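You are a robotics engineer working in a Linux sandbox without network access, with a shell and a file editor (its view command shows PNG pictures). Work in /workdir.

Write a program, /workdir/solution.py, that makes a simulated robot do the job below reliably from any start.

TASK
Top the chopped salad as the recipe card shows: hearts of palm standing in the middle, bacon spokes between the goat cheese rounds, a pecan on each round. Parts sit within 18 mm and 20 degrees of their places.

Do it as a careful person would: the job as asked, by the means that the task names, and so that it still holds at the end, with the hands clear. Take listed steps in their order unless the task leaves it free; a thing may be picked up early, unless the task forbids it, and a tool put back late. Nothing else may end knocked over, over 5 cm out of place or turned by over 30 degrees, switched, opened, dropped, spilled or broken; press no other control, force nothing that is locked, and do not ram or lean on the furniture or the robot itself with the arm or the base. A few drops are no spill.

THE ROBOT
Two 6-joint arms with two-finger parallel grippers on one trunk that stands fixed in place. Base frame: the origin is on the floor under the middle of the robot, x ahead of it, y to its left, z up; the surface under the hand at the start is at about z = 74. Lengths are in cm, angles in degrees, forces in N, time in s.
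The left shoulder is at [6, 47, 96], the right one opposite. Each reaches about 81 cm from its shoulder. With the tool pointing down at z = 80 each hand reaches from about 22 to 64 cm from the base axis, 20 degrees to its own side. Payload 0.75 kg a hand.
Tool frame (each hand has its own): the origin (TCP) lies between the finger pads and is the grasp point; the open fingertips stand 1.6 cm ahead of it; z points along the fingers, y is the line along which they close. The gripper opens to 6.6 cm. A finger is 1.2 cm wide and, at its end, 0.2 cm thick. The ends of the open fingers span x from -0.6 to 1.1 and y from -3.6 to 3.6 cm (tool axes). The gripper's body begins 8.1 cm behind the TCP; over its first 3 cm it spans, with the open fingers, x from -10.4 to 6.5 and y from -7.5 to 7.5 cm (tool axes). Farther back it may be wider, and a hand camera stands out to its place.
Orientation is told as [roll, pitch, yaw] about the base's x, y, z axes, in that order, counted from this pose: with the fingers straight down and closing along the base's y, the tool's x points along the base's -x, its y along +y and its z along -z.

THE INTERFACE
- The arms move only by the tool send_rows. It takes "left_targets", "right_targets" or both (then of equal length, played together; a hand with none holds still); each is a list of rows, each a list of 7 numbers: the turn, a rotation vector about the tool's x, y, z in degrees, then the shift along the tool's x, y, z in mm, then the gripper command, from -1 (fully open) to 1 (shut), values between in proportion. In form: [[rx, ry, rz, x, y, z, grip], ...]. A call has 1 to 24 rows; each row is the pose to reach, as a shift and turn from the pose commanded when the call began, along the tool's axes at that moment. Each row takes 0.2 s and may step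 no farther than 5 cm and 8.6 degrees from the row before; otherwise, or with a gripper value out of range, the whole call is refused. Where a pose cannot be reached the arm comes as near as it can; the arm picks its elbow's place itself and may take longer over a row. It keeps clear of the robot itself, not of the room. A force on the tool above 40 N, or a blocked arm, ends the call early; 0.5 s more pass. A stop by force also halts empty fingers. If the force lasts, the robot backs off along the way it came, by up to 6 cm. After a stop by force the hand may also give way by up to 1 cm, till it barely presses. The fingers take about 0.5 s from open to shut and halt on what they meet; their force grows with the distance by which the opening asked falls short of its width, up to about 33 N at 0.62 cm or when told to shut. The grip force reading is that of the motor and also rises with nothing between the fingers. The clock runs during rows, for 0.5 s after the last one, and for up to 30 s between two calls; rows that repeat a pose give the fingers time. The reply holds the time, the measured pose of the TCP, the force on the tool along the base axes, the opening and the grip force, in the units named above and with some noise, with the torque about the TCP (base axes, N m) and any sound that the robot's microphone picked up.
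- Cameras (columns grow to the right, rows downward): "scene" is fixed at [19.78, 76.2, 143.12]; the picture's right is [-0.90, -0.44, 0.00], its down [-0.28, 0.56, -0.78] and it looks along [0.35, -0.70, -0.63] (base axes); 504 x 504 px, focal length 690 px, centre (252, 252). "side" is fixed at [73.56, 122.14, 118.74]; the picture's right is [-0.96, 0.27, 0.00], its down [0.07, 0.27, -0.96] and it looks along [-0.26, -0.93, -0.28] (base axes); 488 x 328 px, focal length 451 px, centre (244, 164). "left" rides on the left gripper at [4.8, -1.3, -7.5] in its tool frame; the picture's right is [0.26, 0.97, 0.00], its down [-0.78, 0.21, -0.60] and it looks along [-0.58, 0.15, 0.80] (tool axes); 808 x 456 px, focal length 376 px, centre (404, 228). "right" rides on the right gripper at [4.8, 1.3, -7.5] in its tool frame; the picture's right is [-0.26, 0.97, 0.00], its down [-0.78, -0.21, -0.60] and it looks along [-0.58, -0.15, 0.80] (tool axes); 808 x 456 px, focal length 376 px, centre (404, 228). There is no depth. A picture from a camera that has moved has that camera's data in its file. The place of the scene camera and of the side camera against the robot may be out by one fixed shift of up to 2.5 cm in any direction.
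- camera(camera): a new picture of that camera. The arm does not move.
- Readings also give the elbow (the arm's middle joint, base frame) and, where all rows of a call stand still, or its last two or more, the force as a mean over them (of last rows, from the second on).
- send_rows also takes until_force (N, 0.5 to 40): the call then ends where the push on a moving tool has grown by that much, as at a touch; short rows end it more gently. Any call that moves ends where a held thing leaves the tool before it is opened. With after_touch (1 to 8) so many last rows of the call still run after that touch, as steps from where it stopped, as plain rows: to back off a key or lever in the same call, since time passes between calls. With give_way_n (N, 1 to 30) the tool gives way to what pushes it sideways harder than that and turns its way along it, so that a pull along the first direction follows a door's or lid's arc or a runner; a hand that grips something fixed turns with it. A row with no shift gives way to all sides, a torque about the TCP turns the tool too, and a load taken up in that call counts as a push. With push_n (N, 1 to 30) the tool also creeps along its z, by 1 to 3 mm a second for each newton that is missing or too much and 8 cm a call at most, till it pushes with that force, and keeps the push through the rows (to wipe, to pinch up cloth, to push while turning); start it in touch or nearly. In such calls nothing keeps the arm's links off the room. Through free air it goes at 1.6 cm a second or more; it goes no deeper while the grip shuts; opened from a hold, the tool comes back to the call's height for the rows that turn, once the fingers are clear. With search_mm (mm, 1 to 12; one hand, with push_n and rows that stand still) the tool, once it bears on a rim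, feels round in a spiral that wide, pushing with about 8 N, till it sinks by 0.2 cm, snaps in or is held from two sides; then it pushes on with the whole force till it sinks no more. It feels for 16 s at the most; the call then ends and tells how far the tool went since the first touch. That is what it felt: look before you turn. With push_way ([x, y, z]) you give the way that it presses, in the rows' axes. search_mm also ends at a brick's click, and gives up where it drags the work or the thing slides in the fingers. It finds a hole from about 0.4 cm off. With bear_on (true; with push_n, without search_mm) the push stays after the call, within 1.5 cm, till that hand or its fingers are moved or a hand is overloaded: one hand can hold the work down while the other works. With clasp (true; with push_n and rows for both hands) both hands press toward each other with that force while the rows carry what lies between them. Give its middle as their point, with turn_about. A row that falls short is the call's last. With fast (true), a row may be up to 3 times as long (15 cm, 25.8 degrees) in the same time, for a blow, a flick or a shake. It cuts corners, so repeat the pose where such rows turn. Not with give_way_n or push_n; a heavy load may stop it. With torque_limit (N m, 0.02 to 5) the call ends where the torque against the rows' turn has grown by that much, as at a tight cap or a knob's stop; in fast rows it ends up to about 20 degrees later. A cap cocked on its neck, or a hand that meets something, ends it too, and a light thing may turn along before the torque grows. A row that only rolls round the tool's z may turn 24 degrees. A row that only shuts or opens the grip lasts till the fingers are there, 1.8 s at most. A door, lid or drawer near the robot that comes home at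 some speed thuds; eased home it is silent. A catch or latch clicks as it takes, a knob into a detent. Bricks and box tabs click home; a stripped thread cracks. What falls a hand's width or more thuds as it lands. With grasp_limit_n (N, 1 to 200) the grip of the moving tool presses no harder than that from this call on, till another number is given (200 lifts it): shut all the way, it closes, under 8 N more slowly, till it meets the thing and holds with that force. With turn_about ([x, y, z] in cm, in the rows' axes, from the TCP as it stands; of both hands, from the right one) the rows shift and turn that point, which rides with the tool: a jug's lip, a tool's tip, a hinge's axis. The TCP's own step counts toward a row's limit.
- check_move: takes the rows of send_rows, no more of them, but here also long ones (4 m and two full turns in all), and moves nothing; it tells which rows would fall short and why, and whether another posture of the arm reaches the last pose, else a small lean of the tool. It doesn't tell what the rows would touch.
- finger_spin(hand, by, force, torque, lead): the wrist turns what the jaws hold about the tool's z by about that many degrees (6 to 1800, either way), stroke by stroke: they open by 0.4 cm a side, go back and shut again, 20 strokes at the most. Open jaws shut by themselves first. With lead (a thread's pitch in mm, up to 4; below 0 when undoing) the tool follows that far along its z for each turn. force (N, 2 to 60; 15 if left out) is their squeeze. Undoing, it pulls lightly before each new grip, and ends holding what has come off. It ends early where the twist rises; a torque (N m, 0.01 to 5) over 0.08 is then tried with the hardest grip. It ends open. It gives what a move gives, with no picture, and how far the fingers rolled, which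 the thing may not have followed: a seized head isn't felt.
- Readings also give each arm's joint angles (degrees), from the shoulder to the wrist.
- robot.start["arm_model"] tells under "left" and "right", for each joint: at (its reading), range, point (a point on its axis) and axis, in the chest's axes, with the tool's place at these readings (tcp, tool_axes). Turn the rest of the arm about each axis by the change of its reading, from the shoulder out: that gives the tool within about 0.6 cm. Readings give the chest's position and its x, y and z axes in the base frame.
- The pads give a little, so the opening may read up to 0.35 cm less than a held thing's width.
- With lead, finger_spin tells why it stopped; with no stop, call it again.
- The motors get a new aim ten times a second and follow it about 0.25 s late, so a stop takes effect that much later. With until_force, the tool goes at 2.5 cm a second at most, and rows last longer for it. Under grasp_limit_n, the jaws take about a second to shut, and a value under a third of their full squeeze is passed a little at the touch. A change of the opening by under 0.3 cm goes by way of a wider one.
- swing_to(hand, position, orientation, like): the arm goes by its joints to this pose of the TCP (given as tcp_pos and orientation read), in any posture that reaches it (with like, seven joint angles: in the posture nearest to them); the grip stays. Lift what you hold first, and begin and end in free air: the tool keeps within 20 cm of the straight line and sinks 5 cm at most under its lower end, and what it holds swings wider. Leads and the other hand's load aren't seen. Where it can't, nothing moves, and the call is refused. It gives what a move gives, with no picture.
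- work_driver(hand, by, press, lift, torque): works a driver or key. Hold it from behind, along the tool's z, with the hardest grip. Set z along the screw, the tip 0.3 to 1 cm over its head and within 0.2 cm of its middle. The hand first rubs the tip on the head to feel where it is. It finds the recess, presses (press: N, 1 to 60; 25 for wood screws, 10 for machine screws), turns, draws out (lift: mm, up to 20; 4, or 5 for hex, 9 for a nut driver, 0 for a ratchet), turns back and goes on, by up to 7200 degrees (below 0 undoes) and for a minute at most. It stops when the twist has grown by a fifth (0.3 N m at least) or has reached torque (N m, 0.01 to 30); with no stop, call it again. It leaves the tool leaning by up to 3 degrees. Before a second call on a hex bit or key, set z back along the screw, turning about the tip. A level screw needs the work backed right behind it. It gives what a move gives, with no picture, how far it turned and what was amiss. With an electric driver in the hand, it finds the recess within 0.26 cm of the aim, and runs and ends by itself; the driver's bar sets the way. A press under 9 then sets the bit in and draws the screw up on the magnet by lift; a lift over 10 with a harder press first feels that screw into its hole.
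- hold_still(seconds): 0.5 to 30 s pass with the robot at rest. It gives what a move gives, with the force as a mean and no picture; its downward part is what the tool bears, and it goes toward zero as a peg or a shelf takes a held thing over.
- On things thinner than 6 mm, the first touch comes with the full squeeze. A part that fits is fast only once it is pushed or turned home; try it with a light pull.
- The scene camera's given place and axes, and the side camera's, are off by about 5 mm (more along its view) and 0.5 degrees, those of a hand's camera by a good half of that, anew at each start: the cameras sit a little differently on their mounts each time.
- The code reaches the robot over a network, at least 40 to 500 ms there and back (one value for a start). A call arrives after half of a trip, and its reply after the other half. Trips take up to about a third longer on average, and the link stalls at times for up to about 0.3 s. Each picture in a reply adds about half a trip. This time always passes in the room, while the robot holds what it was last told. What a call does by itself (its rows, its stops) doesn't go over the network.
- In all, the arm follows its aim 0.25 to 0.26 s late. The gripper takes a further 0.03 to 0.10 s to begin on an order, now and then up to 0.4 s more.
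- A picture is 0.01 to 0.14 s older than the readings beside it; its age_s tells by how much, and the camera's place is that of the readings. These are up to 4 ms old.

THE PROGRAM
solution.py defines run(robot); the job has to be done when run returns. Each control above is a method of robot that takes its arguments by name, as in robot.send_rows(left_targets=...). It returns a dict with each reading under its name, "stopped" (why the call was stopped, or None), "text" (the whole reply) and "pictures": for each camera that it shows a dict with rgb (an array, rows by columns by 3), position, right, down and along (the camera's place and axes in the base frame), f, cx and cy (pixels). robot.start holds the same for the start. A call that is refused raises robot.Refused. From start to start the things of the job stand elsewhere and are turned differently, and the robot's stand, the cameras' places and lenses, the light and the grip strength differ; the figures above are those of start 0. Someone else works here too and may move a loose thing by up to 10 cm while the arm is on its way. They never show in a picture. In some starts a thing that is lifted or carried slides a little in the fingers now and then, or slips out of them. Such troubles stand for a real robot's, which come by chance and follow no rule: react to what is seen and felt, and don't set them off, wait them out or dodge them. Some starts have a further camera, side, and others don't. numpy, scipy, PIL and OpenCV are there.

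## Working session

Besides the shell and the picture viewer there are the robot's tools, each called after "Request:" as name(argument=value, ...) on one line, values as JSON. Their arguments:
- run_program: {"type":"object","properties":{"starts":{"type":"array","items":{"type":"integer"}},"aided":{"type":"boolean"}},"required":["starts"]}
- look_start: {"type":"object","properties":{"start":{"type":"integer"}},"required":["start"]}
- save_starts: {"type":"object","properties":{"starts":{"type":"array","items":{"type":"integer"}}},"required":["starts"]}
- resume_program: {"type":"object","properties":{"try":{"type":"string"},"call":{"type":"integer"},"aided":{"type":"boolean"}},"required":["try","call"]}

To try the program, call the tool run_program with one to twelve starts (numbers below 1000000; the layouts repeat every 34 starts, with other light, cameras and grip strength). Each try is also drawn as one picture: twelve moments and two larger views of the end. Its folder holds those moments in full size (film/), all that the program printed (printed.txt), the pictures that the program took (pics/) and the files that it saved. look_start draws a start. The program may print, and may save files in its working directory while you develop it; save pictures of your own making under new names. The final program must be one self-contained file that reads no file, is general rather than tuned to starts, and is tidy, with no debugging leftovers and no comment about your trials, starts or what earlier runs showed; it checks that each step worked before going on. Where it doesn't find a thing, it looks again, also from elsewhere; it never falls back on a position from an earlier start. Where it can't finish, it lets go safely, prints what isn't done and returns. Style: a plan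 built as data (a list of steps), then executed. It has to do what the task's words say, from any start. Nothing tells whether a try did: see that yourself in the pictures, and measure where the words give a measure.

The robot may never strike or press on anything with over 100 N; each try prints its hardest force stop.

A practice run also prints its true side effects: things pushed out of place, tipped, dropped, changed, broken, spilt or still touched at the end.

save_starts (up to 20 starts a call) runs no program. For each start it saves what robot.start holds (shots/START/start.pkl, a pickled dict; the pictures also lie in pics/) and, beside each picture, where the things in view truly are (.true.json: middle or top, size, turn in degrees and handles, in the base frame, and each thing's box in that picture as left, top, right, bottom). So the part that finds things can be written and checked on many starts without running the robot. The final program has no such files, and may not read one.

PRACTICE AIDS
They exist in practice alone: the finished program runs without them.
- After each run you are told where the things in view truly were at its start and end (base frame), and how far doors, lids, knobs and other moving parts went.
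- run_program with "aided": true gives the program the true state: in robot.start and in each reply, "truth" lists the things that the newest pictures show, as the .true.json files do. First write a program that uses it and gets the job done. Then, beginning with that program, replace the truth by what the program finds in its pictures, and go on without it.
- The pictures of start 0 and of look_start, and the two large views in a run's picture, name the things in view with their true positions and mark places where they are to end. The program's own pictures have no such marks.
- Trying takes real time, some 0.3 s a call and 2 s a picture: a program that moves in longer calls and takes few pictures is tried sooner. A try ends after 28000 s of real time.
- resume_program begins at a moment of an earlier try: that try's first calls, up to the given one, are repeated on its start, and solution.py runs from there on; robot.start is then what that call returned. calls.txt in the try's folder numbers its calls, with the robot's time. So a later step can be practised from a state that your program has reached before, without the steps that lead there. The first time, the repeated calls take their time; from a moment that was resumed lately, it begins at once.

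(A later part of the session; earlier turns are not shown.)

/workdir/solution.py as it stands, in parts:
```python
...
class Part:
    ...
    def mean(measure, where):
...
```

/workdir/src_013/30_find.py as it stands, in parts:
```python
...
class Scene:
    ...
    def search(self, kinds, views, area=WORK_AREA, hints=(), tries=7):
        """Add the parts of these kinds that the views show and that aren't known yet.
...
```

View /tmp/end4090.png

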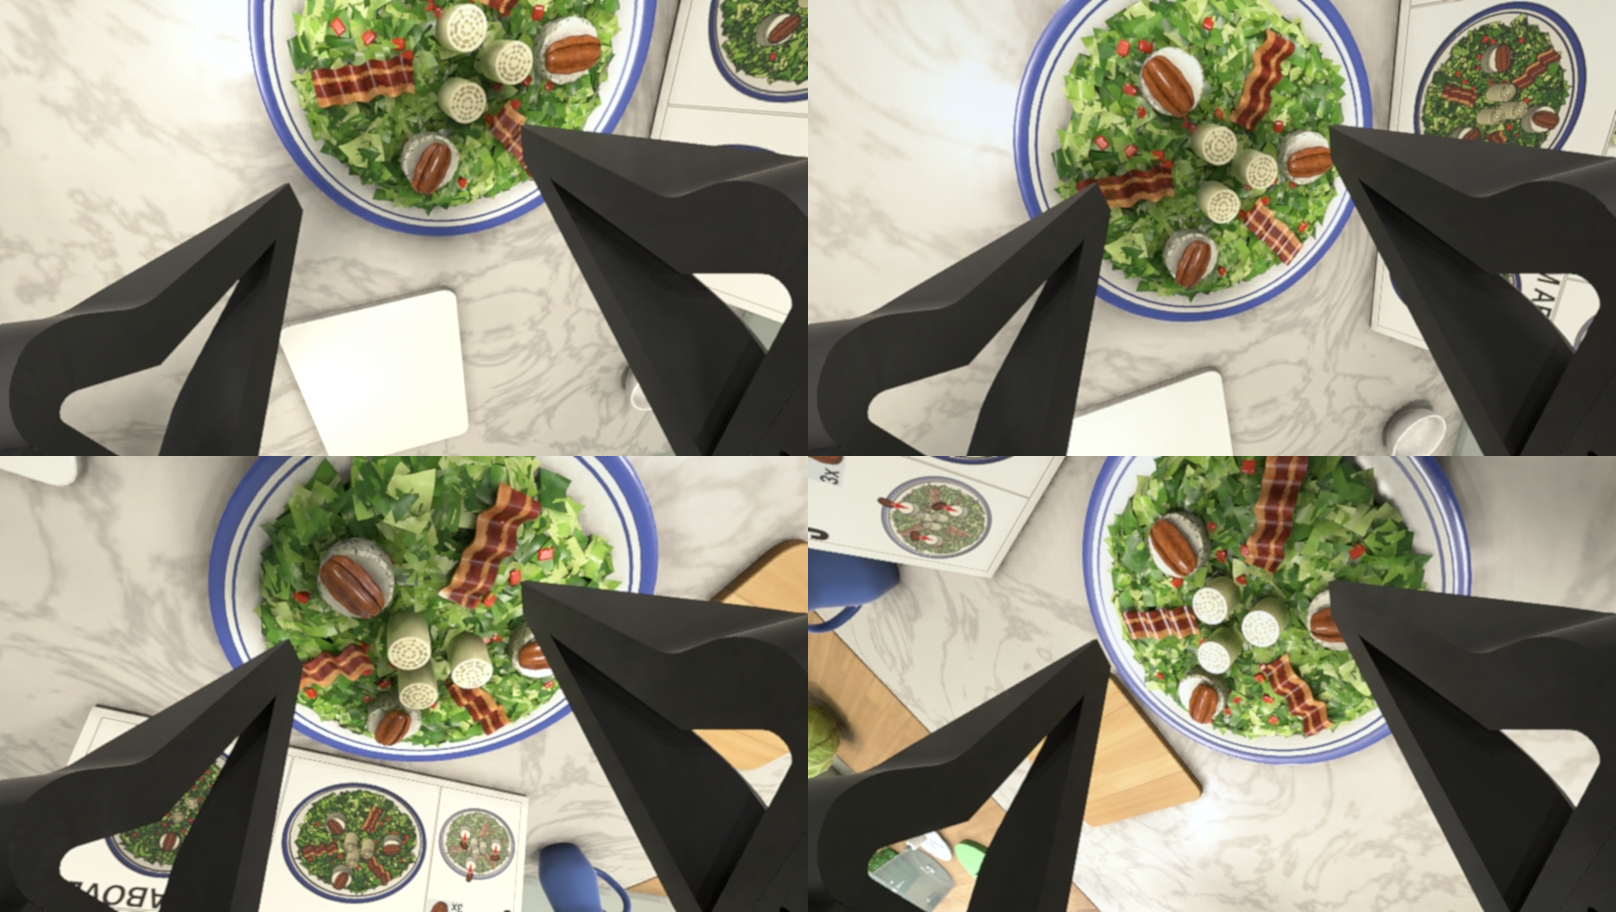

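```bash
cd /workdir && python3 - <<'EOF'
from PIL import Image, ImageDraw
import json, numpy as np, cv2
d='runs/052_start4090/pics/'
names=['411_left','413_left','423_left','432_left','435_right','449_right','451_right','455_right','461_right','520_left','528_right','540_right']
M=Image.new('RGB',(3*538,4*304))
for i,n in enumerate(names):
    im=Image.open(d+n+'.png').convert('RGB').resize((538,304)); ImageDraw.Draw(im).text((4,4),n,fill=(255,0,0)); M.paste(im,((i%3)*538,(i//3)*304))
M.save('/tmp/mid4090.png')
# pecans in picture 649, tied to the true palm tops and the listed pecan
c=json.load(open(d+'649_right.json')); print(list(c))
g=lambda *k:[np.array(c[x],float) for x in k if x in c][0]
P,R,D,A=g('position'),g('right'),g('down'),g('along','forward','look'); f=float(g('f','focal')); cx,cy=float(g('cx')),float(g('cy'))
def hit(uv,z):
    uv=np.atleast_2d(uv); r=A+np.outer((uv[:,0]-cx)/f,R)+np.outer((uv[:,1]-cy)/f,D); return (P+r*((z-P[2])/r[:,2])[:,None])[:,:2]
rgb=np.array(Image.open(d+'649_right.png').convert('RGB')).astype(float)
m=((rgb[...,0]>1.25*rgb[...,1])&(rgb[...,0]>50)).astype(np.uint8); m=cv2.morphologyEx(cv2.morphologyEx(m,cv2.MORPH_CLOSE,np.ones((3,3))),cv2.MORPH_OPEN,cv2.getStructuringElement(cv2.MORPH_ELLIPSE,(13,13)))
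n,L=cv2.connectedComponents(m); pec=[]
for u,v in ((360,84),(383,263),(500,162)):
    y,x=np.nonzero(L==L[v,u]); q=hit(np.c_[x,y],79.0); w,V=np.linalg.eigh(np.cov(q.T)); pec.append((q.mean(0),V[:,1]))
S=np.r_[hit([[408,144],[452,170],[410,204]],79.3),[pec[2][0]]]; T=np.array([[56.0,-2.4],[59.0,-4.4],[56.1,-6.4],[63.1,-4.3]])
s=S@[1,1j]; t=T@[1,1j]; k=np.vdot(s-s.mean(),t-t.mean()); k/=abs(k); print('fit residual mm',np.round(10*abs((s-s.mean())*k+t.mean()-t),1),'turn',round(np.degrees(np.angle(k)),1))
for (q,v),a in zip(pec,(124,244,4)):
    p=(q@[1,1j]-s.mean())*k+t.mean(); goal=57.2-4.1j+6.7*np.exp(1j*np.radians(a)); yaw=np.degrees(np.angle((v@[1,1j])*k))
    print(np.round(p,1),'off %.0f mm, %.0f deg'%(10*abs(p-goal),abs((yaw-a+90)%180-90)))
EOF
python3 dev/score.py - <<'EOF'
4090(two-pecans-stand-ins) 57.2 -4.1 -86 | 56.1 -6.4 78.1 59.0 -4.4 78.1 56.0 -2.4 78.1 | 61.0 -10.1 77.3 -50 59.9 1.2 77.3 63 50.2 -4.9 77.3 -177 | 54.0 -10.4 77.6 63.1 -4.1 77.6 53.7 1.5 77.6 | 63.1 -4.3 78.9 -177 54.0 -10.4 78.9 64 53.7 1.5 78.9 124
EOF
sed -n 1330,1625p solution.py
```

```text
['position', 'right', 'down', 'along', 'f', 'cx', 'cy', 'age_s']
fit residual mm [2.9 0.8 0.7 3.5] turn 5.6
(53.7+1.1j) off 4 mm, 0 deg
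(54.1-10.2j) off 1 mm, 3 deg
(62.8-4.2j) off 13 mm, 2 deg
4090(two-pecans-stand-ins) OK  h 5/2/6 mm | b 7/5/5 mm 1/1/6 deg | g 9/3/4 mm | c 10/3/4 mm 1/0/0 deg
                candidates.append(self.study(part, self.look_around(part.centre)))
                looks -= 1

    def survey(self):
        """Look all over the table for what is missing.  Each further survey looks from other places."""
        views = []
        while self.surveys < SURVEYS:
            shift, spin = heading(self.surveys * 130.0) * min(self.surveys, 1) * 3 * [0.5, 1, 0], self.surveys % 2 * 15
            self.surveys += 1
            for arm, (tip, lean, yaw) in product(self.arms, SURVEY):
                self.travel(arm, mirrored(arm, (tip + shift, lean, yaw - spin)))
                views.append(arm.look())
            if not self.calibrated:
                self.calibrated = calibrate(self.arms, views)
                for arm in self.arms:
                    balance(arm, views)
            if self.calibrated and (not self.scene or self.scene.plate_has_moved(views)):
                plate = find_plate(views)
                self.scene = plate and Scene(*plate)
            if self.scene and self.find_parts(views):
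                return
            views = views[-2 * len(SURVEY):]
        raise Trouble("not everything was found within reach" if self.calibrated
                      else "a hand camera shows too little of the table to guide its arm")

    def find_parts(self, views):
        """Add the missing parts to the scene.  Returns whether all are known then."""
        scene, again = self.scene, self.surveys > 1
        scene.boards = [find_board(views, area) for area in BOARD_AREAS]
        if again:
            views = views + self.look_around(scene.middle)
        for group in ((PALM, CHEESE), (BACON, PECAN)):
            kinds = list(filter(scene.lacks, group))
            places = [place for step in PLAN if again and step.kind in kinds for place in self.open_places(step)]
            at_places = [scene.fit(place.kind, place.centre, views) for place in places]
            self.adopt(scene.candidates(kinds, views, at_places), looks=5)
        return not any(map(scene.lacks, KINDS))

    def find_again(self, part):
        """Look for a part where it was thought to be, then around there, then all over the table."""
        scene, views = self.scene, self.look_around(part.centre)
        scene.parts.remove(part)
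        scene.follow_boards(views, part.centre)
        seen = self.study(part, views)
        candidates = [seen] if seen.clear else scene.candidates([part.kind], views, [seen], (part.centre[:2], 14), 4)
        for candidate in candidates:
            candidate.studied |= norm(candidate.centre - part.centre) < 3
        self.adopt(candidates, looks=1)
        if scene.lacks(part.kind):
            self.survey()

    def confirm(self, part, view):
        """The part as this view shows it, if that agrees with what is known of it; else None."""
        seen = refine(part, self.scene.unblocked([view], part.centre, part), [0.4, 0.4, 0.1, 0, 0, 5], 8)
        shift = seen.centre - part.centre
        unmoved = norm(shift) < 0.5 and (seen.clear or part.studied and seen.quality > 0.75 * part.kind.doubt)
        if not unmoved:
            if seen.merit < 0 or seen.quality < self.scene.fit(part.kind, part.centre, [view], part).quality - 0.08:
                return None
        # In a slanting view, part of the shift is more likely an error in the camera's height.
        ray, weights = unit(seen.centre - view.place), np.array([1, 1, 2.5])
        seen.centre[:2] -= ray[:2] * (ray @ (weights * shift)) / (ray @ (weights * ray))
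        return seen

    def review(self):
        """Look the plate over from three sides and take note of how each part on it sits."""
        scene, views = self.scene, self.look_around(self.scene.middle)
        if scene.plate_has_moved(views):
            return self.survey()
        for part in list(filter(scene.on_plate, scene.parts)):
            seen = scene.fit(part.kind, part.centre, views, part)
            if seen.merit > 0:
                part.becomes(seen)
            elif part in self.scene.parts:
                self.find_again(part)

    # -- handling

    def hover(self, arm, part, axes):
        """Bring the hand close over a part.  Returns the part as it is seen from there, or None."""
        if not self.travel(arm, hovering(part, axes)):
            return None
        return self.confirm(part, arm.look())

    def pick(self, carry):
        """Take the part up.  Returns whether that worked."""
        arm, part = carry.arm, carry.part
        relief = clearances(self.scene, part)
        grasp = hand_poses(arm, part, carry.hold, relief, True)
        seen = self.hover(arm, part, grasp.axes[0])
        if seen:
            adjusted = hand_poses(arm, seen, carry.hold, relief, True)
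            grasp = adjusted if np.isfinite(adjusted.costs[0]) or norm(seen.centre - part.centre) > 0.4 else grasp
            part.becomes(seen)
        tip, axes = carry.grasp = grasp.tips[0], grasp.axes[0]
        if not seen or not np.isfinite(grasp.costs[0]):
            return False
        if unlikeness(axes, arm.aimed[1]) > 0.12 and not self.go(arm, hovering(part, axes)):
            return False
        thin = part.kind.half[2] < 0.6 and not self.scene.perched(part)     # to be taken right off the floor
        low = tip - UP * 0.3 * thin
        arm.ease_to(low, axes, axes[:, 2] * (part.hull[:, 2].max() + 0.9 - low[2]) / axes[2, 2], grasp.openings[0])
        arrived = norm(tip - arm.pose[0]) < 0.4 + 0.4 * part.kind.half[2]
        if arrived and arm.take_hold() and -0.3 < arm.width - carry.hold.widths[0] < 0.5:
            return True
        self.withdraw(arm, max(grasp.openings[0], min(arm.load + 0.9, FULL_OPENING)))
        return False

    @staticmethod
    def withdraw(arm, opening):
        arm.grip(opening)
        arm.rise(6)

    @staticmethod
    def hold_seen(kind, hold, view):
        """How the part really lies between the fingers.  The larger a shift, the plainer it has to be."""
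        axes = view.tool @ hold.axes[0].T
        meant = Part(kind, view.tip - axes @ hold.tips[0], axes)
        part = refine(meant, [view], [0.5, 0.12, 0.4, 0, 0, 3], 8, frame=view.tool)
        gain = part.quality - kind.match(meant.centre[None], axes[None], [view])[0]
        if part.merit < 0 or gain < 0.15 * norm(part.centre - meant.centre) ** 2:
            return hold
        ray = unit(part.centre - view.place)        # one view tells little about a shift along its ray
        part.centre -= 0.7 * ray * (ray @ (part.centre - meant.centre))
        tip, tool = (view.tip - part.centre) @ part.axes, part.axes.T @ view.tool
        return Holds(tip[None], tool[None], np.array([view.width]))

    def place(self, carry):
        """Carry the held part to its goal and let go of it there.  Returns whether it is seen to sit there."""
        arm, part, goal, scene = carry.arm, carry.part, carry.goal, self.scene
        relief = clearances(scene, part)
        release = hand_poses(arm, goal, carry.hold, relief, False)
        arm.rise(4.5)
        self.go(arm, (np.r_[release.tips[0][:2], TRAVEL_HEIGHT], release.axes[0]))
        view = arm.look()
        hold = self.hold_seen(part.kind, carry.hold, view)
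        adjusted = hand_poses(arm, goal, hold, relief, False)
        release = adjusted if np.isfinite(adjusted.costs[0]) else release
        moved = (scene.on_plate(goal) and scene.plate_has_moved([view])
                 and scene.plate_has_moved(self.look_around(scene.middle, arm, 2)))
        if moved:
            goal, release = self.way_out(arm, part, hold, relief, moved)
        for _ in range(4):
            if np.isfinite(release.costs[0]) and self.set_down(arm, release):
                break
            arm.setbacks.append((release.tips[0], release.axes[0]))
            goal, release = self.way_out(arm, part, hold, relief, moved)
        else:
            raise Trouble(f"there is no way to set the {part.kind.name} down")
        part.becomes(goal)
        if moved:
            self.survey()
            return True
        seen = self.confirm(part, *self.look_around(part.centre, arm, 1))
        if seen and seen.sits_at(goal, self.share):
            part.becomes(seen)
            return True
        arm.setbacks.append((release.tips[0], release.axes[0]))
        return False

    def set_down(self, arm, release):
        """Lower the held part, and let go of it only if the hand gets there.  Returns whether it did."""
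        tip, axes = release.tips[0], release.axes[0]
        if norm((tip - arm.aimed[0])[:2]) > 2 or unlikeness(axes, arm.aimed[1]) > 0.07:
            if not self.go(arm, (np.r_[tip[:2], TRAVEL_HEIGHT], axes)):
                return False
        arm.ease_to(tip, axes, 2.5 * UP)
        if norm(tip - arm.pose[0]) > 1.2:
            arm.rise(4.5)
            return False
        self.withdraw(arm, release.openings[0])
        return True

    def way_out(self, arm, part, hold, relief, back):
        """Somewhere else to set down a held part that can't go to its goal."""
        spots = [part.centre - UP * part.kind.depth(part.axes)] if back else resting_spots(self.scene, part)
        rests = [Part(part.kind, spot + UP * part.kind.depth(axes), axes)
                 for spot, axes in product(spots, stances(part.kind, True))]
        options = [(rest, hand_poses(arm, rest, hold, relief, False)) for rest in rests + [copy(part)]]
        return min(options, key=lambda option: option[1].costs[0])

    def bring(self, carry):
        """One pick and place.  Where any of it goes wrong, the part is looked for anew."""
        arm, part = carry.arm, carry.part
        try:
            if not self.pick(carry):
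                arm.setbacks.append(carry.grasp)
            elif self.place(carry):
                return
        except Slip:
            arm.setbacks.append(carry.grasp)
            under = arm.pose[0] * [1, 1, 0]
            part.centre = under + UP * (self.scene.relief(part).at(under) + part.kind.half[2])
        self.find_again(part)

    def draw(self, drag):
        """Rest the fingertips on the part, draw it along and see where it has got to."""
        arm, part, (tip, axes) = drag.arm, drag.part, drag.start
        if seen := self.hover(arm, part, axes):
            arm.ease_to(tip + seen.centre - part.centre, axes, 2.5 * UP, drag.opening)
            arm.move((arm.aimed[0] + drag.stroke - 0.7 * UP, axes), step=0.5, until_force=JAM)
            arm.rise(6)
            part.centre = part.centre + drag.stroke
        self.find_again(part)

    def let_go(self):
        """Set down whatever is still held and take both hands away."""
        for arm in self.arms:
            if arm.load:
                (tip, axes), arm.load = arm.aimed, 0.0
                arm.move((np.r_[tip[:2], TABLE], axes), step=0.5, until_force=2 * TOUCH)
                self.withdraw(arm, min(arm.width + 1.8, FULL_OPENING))
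        for arm in self.arms:
            self.park(arm)

    # -- the recipe

    def places(self, step):
        """The step's places, those first that are hardest to reach."""
        scene, height = self.scene, step.kind.half[2] + (step.base.size[2] if step.base else 0)
        spokes = [scene.axes @ turn(UP * angle) for angle in step.angles]
        places = [Part(step.kind, scene.middle + axes[:, 0] * step.radius + UP * height, axes) for axes in spokes]
        return sorted(places, key=lambda place: -min(norm(place.centre - arm.shoulder) for arm in self.arms))

    def occupant(self, place):
        return next((part for part in self.scene.of(place.kind) if part.sits_at(place, self.share)), None)

    def open_places(self, step):
        return [place for place in self.places(step) if not self.occupant(place)]

    def shortfall(self):
        counts = {step.kind.name: len(self.open_places(step) if self.scene else step.angles) for step in PLAN}
        return ", ".join(f"{count} x {name}" for name, count in counts.items() if count) or "nothing, as last seen"

    def errand(self, step):
        """The parts that may be moved next for a step, and the goals that one of them may go to."""
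        scene, goals = self.scene, self.open_places(step)
        seated = [self.occupant(place) for place in self.places(step)]
        loose = [part for part in scene.of(step.kind) if part not in seated]
        for top, part in product(scene.parts, loose):
            if top.rests_on(part):
                spots = resting_spots(scene, top)[:2]
                return [top], [Part(top.kind, spot + UP * top.kind.half[2], np.eye(3)) for spot in spots]
        for goal, base in product(goals, scene.of(step.base)):
            if goal.rests_on(base):
                goal.centre[:2] = 0.25 * goal.centre[:2] + 0.75 * base.centre[:2]
        return loose, goals

    def serve(self, step):
        """Bring one loose part to an open place, or to where it is easier to take."""
        scene, (loose, goals) = self.scene, self.errand(step)
        carry = next(filter(None, (plan_carry(self.arms, scene, loose, goal) for goal in goals)), None)
        chosen = [carry.part] if carry else loose
        handy = carry and carry.cost < DEAR and not awkward(self.arms, scene, carry.part)
        drags = () if handy else (plan_drag(self.arms, scene, part) for part in chosen)
        unsure = [part for part in chosen if not part.studied and not (carry and scene.lies_plainly(part))]
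        if unsure:
            self.find_again(unsure[0])
        elif drag := next(filter(None, drags), None):
            self.draw(drag)
        elif carry:
            self.bring(carry)
        elif self.share == STRICT:      # what no hand can better may stay, if it is within the tolerances
            self.share = LENIENT
        else:
            scene.parts = [part for part in scene.parts if part not in loose]
            self.survey()

    def complete(self, steps):
        """Work till a look over the plate shows all of these steps done."""
        reviewed = False
        for _ in range(MOVES_PER_STEP):
            step = next((step for step in steps if self.open_places(step)), None)
            if step:
                self.serve(step)
            elif reviewed:
                return
            else:
                self.review()
            reviewed = not step
        raise Trouble("the parts would not stay in their places")


def run(robot):
    cook = Cook(robot)
    try:
        cook.survey()
        for done in range(len(PLAN)):
            cook.complete(PLAN[:done + 1])
        print("The salad is topped.")
    except (Trouble, robot.Refused) as trouble:
        print(f"Not finished: {trouble}. Not in place: {cook.shortfall()}.")
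    try:
        cook.let_go()
    except (Trouble, robot.Refused) as trouble:
        print(f"The hands are not clear: {trouble}.")
```

View /tmp/mid4090.png

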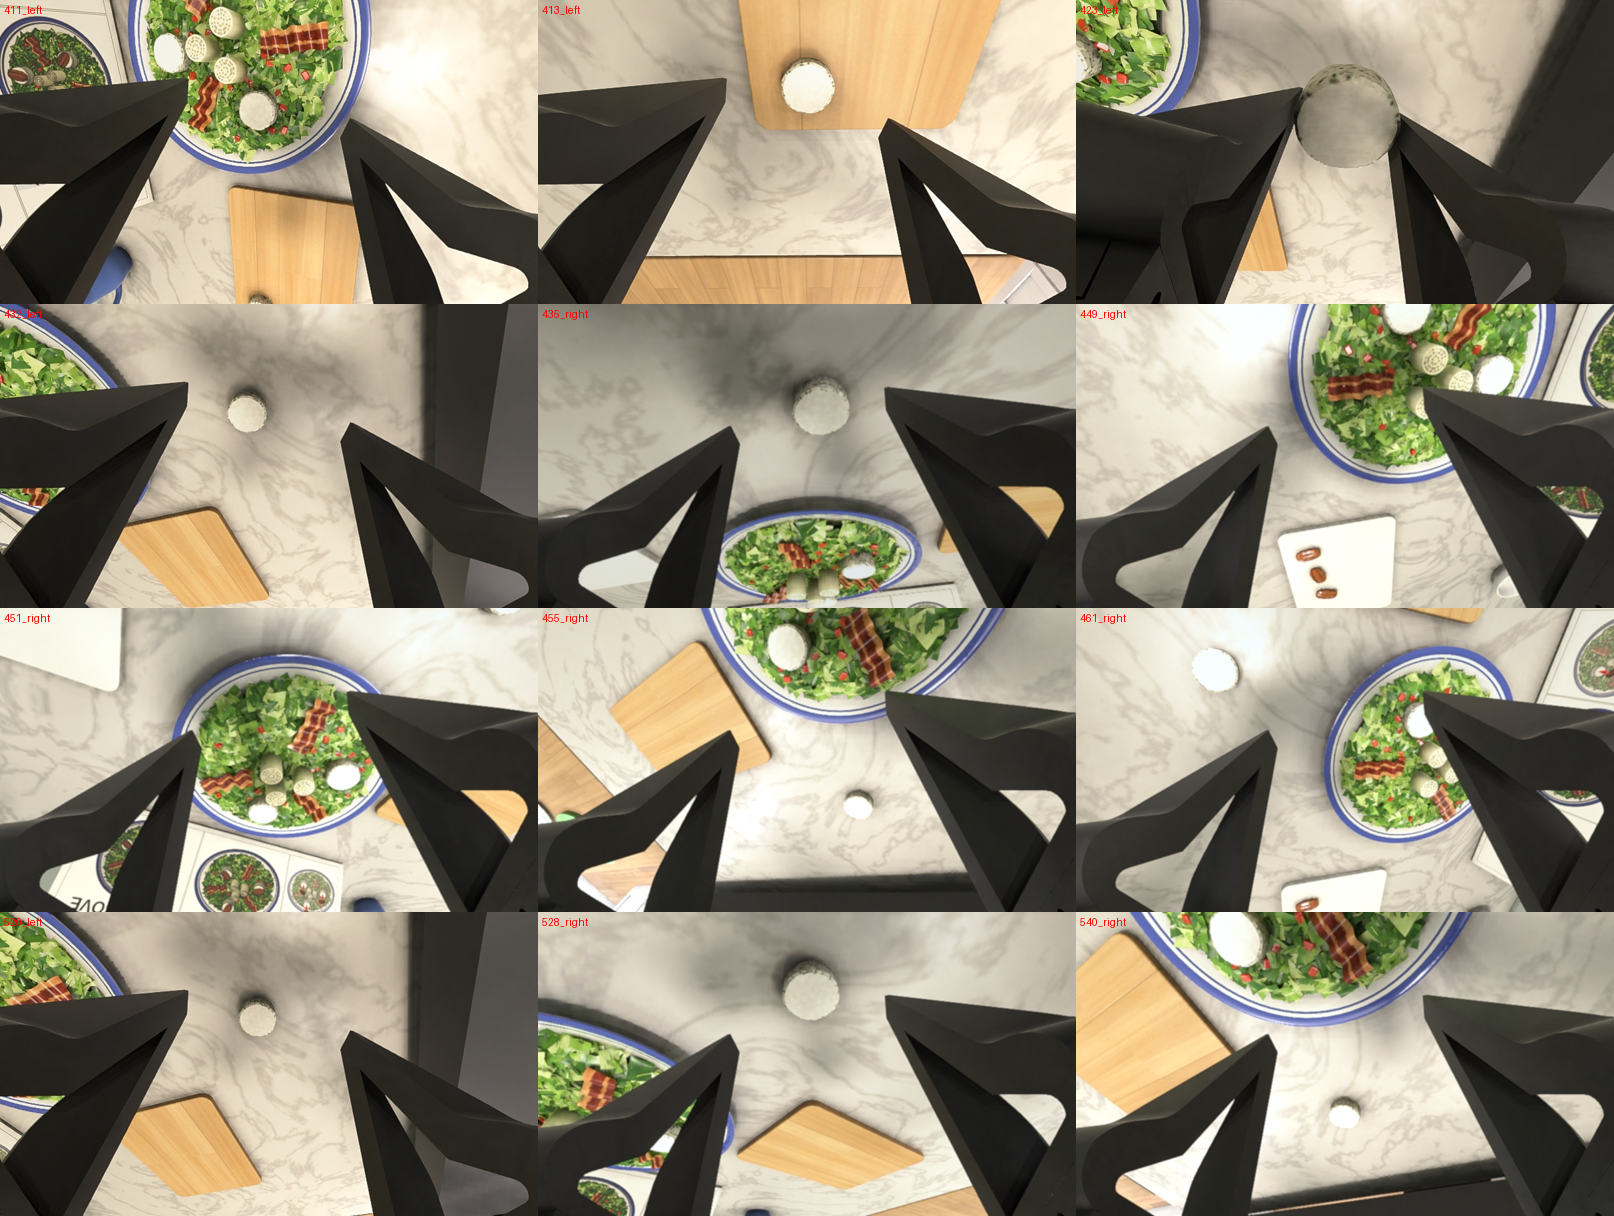

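```bash
cd /workdir && cat > dev/empties.py <<'EOF'
import glob,os,re,numpy as np
from PIL import Image, ImageDraw
def shut(path,side):
    g=np.array(Image.open(path).convert('L').resize((202,114))).astype(float)
    return g
tiles=[]
for d in sorted(glob.glob('runs/05[012]_*')):
    pics=sorted((int(m[1]),m[2],p) for p in glob.glob(d+'/pics/*.png') if (m:=re.search(r'(\d+)_(left|right)\.png',p)))
    G={p:shut(p,s) for n,s,p in pics}
    state={}
    for side in ('left','right'):
        S=np.array([G[p] for n,s,p in pics if s==side]); ref=np.percentile(S[:11],90,axis=0)
        fing=ref<0.5*np.median(ref[:25]); ys,xs=np.nonzero(fing); sel=fing.copy(); sel[75:]=False
        for n,s,p in pics:
            if s==side: state[p]=(G[p][sel]>ref[sel]+25).mean()>0.15
    ev=[];held=0
    for (n0,s0,p0),(n1,s1,p1) in zip(pics,pics[1:]):
        held+=state[p1] and not state[p0]
        if n0>0 and n1-n0>=8 and not state[p0] and not state[p1]:
            ev.append((n0,n1-n0)); tiles.append((d[-4:],n0,n1,p0,p1))
    print(d[-4:],'carries',held,'pics',len(pics),'empty',ev)
M=Image.new('RGB',(6*300,((len(tiles)+2)//3)*170))
for i,(st,n0,n1,p0,p1) in enumerate(tiles):
    for j,(n,p) in enumerate(((n0,p0),(n1,p1))):
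        im=Image.open(p).convert('RGB').resize((298,168)); ImageDraw.Draw(im).text((4,4),f'{st} {n}',fill=(255,0,0)); M.paste(im,(((i%3)*2+j)*300,(i//3)*170))
M.save('/tmp/empties.png'); print(len(tiles))
EOF
python3 dev/empties.py
```

```text
2052 carries 16 pics 102 empty [(219, 11), (340, 15)]
2053 carries 15 pics 97 empty [(98, 12)]
2054 carries 16 pics 144 empty [(263, 12), (314, 12), (569, 13), (588, 11)]
2055 carries 13 pics 89 empty [(273, 13), (286, 8), (434, 12)]
2056 carries 17 pics 95 empty []
2057 carries 18 pics 107 empty [(69, 11)]
2058 carries 16 pics 92 empty [(204, 10)]
2059 carries 12 pics 82 empty []
2060 carries 12 pics 76 empty []
2061 carries 16 pics 91 empty []
2062 carries 15 pics 89 empty [(75, 15)]
2063 carries 14 pics 86 empty [(217, 8)]
3084 carries 16 pics 97 empty [(83, 11), (254, 10), (271, 10)]
3085 carries 13 pics 76 empty []
3086 carries 15 pics 82 empty []
3087 carries 15 pics 85 empty []
3088 carries 16 pics 88 empty []
3089 carries 16 pics 88 empty []
3090 carries 17 pics 94 empty [(418, 11)]
3091 carries 16 pics 105 empty [(235, 11)]
3092 carries 14 pics 88 empty [(341, 10)]
3093 carries 17 pics 97 empty []
3094 carries 17 pics 95 empty []
3095 carries 16 pics 89 empty [(265, 12)]
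4082 carries 16 pics 99 empty [(105, 10)]
4083 carries 16 pics 92 empty [(203, 12)]
4084 carries 16 pics 96 empty [(241, 10), (333, 10)]
4085 carries 16 pics 92 empty [(63, 14)]
4086 carries 16 pics 89 empty []
4087 carries 13 pics 92 empty [(276, 10)]
4088 carries 14 pics 82 empty []
4089 carries 15 pics 85 empty []
4090 carries 17 pics 141 empty [(268, 12), (435, 14), (528, 12)]
4091 carries 16 pics 98 empty [(192, 11)]
31
```

View /tmp/empties.png

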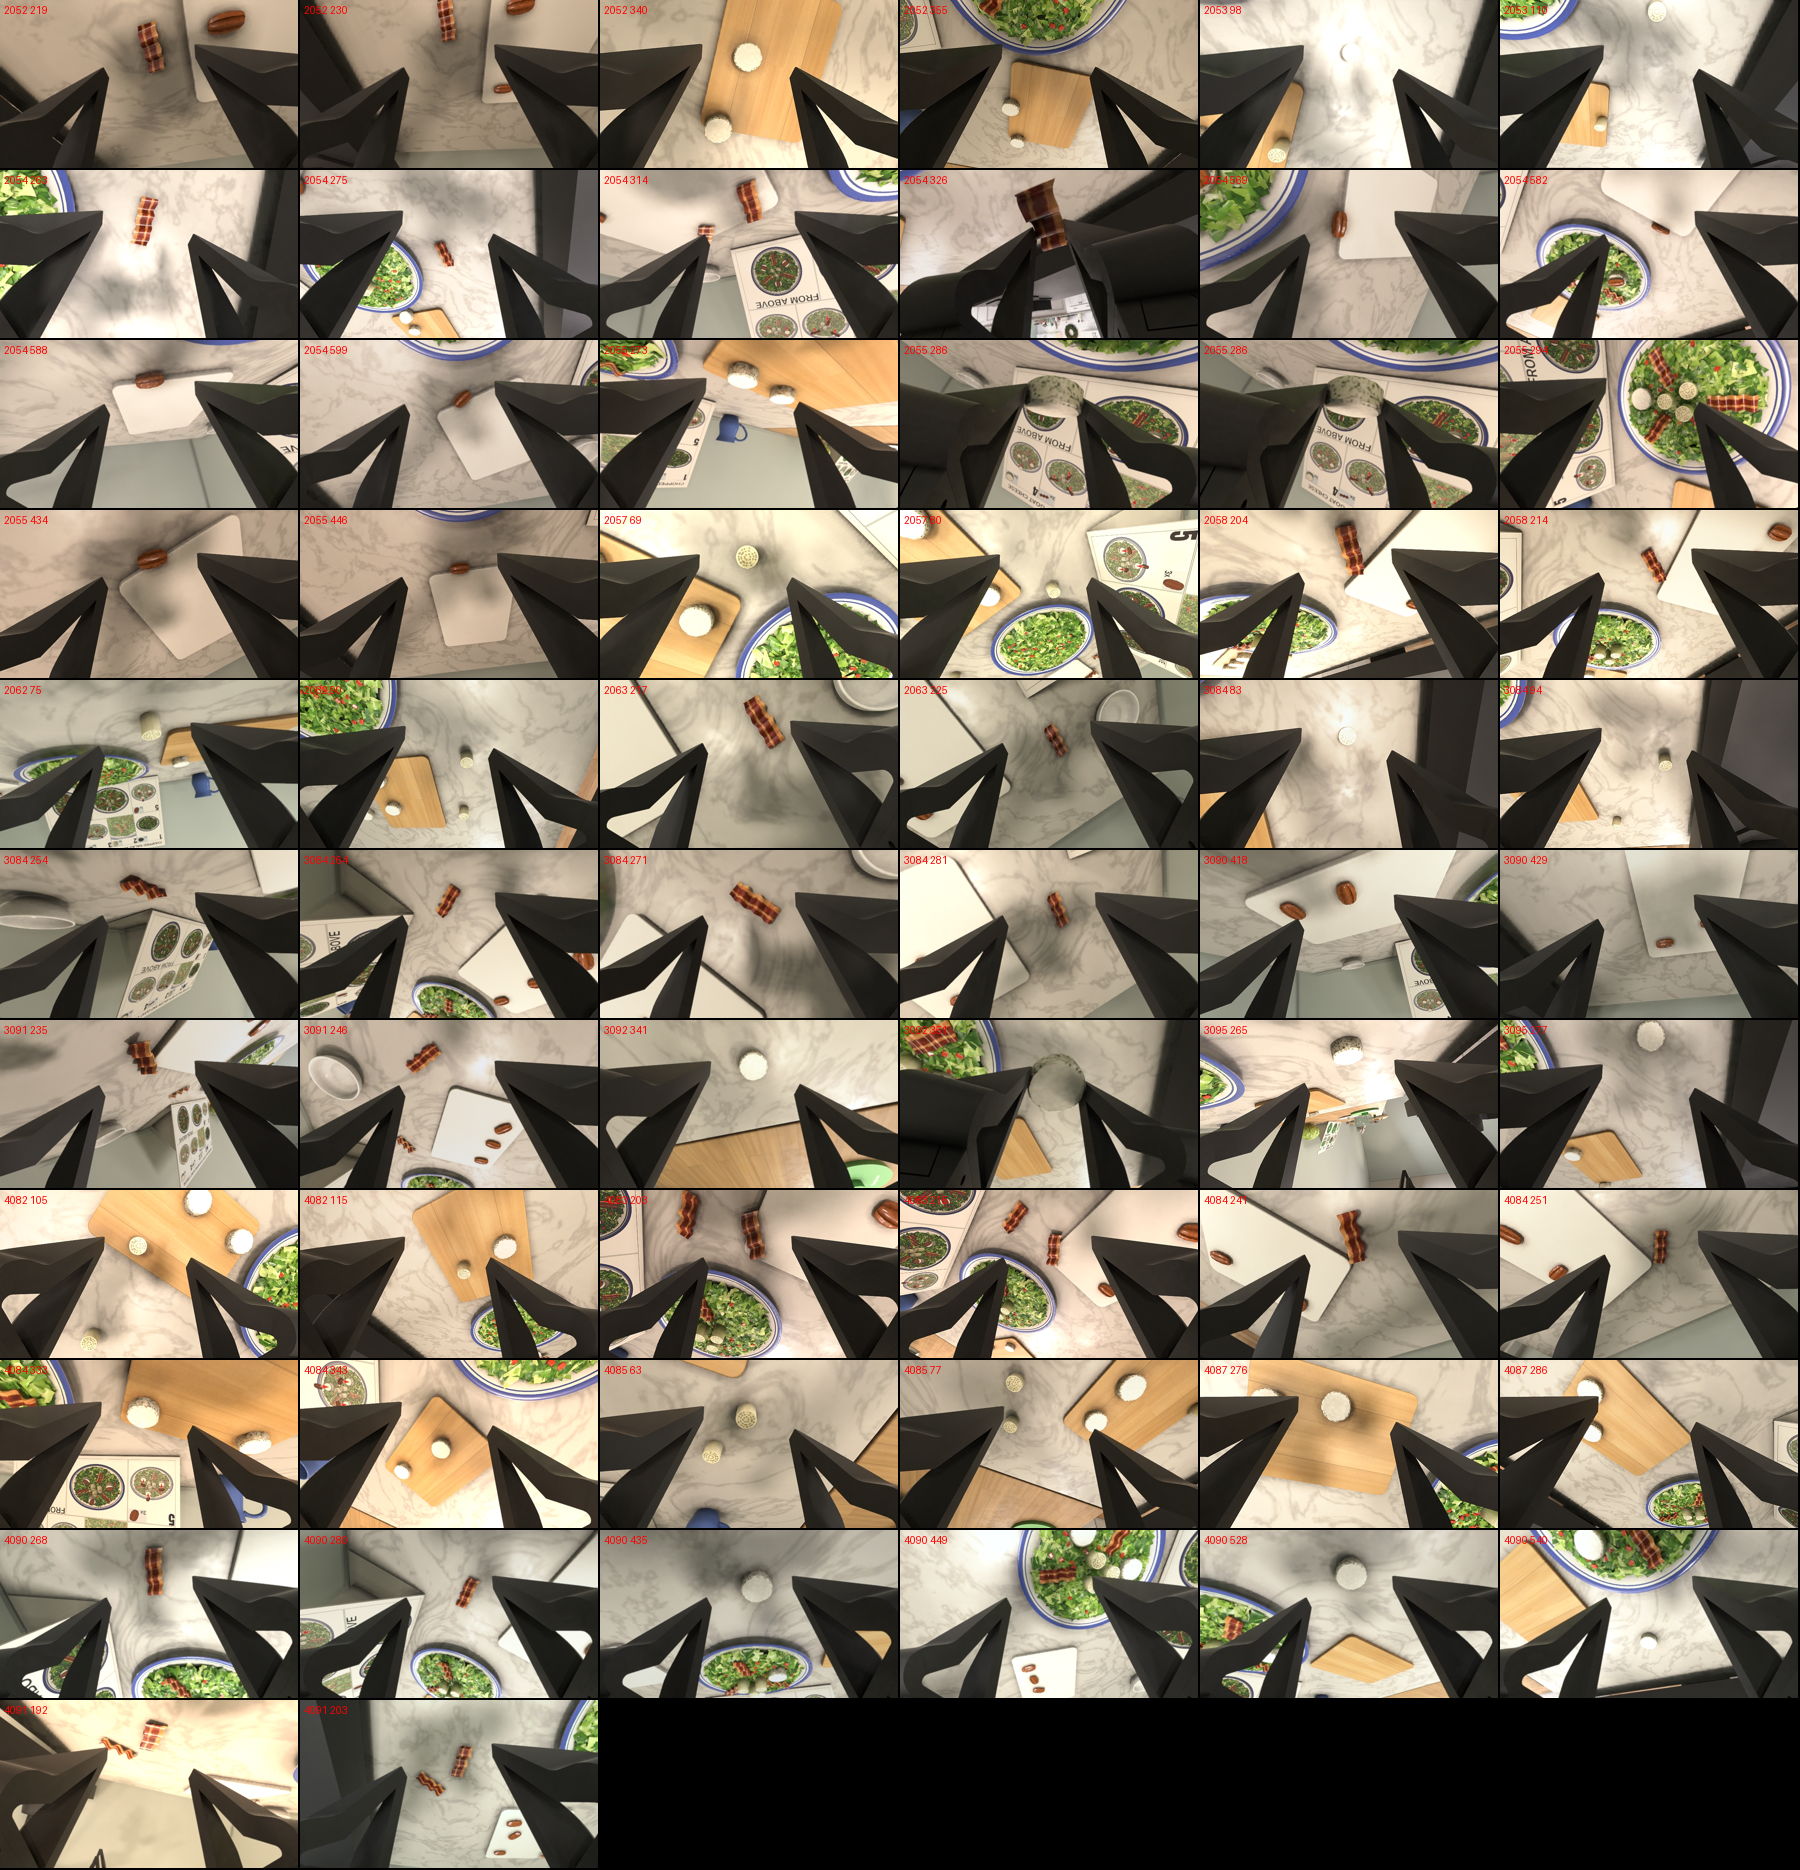

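```bash
cd /workdir && md5sum solution.py runs/052_start4091/solution.py && python3 -m py_compile solution.py && grep -nE "truth|open\(|pickle|imwrite|\.save\(|print\(" solution.py
```

```text
8bd385a7c86038861caf9950d249db44  solution.py
8bd385a7c86038861caf9950d249db44  runs/052_start4091/solution.py
1619:        print("The salad is topped.")
1621:        print(f"Not finished: {trouble}. Not in place: {cook.shortfall()}.")
1625:        print(f"The hands are not clear: {trouble}.")
```

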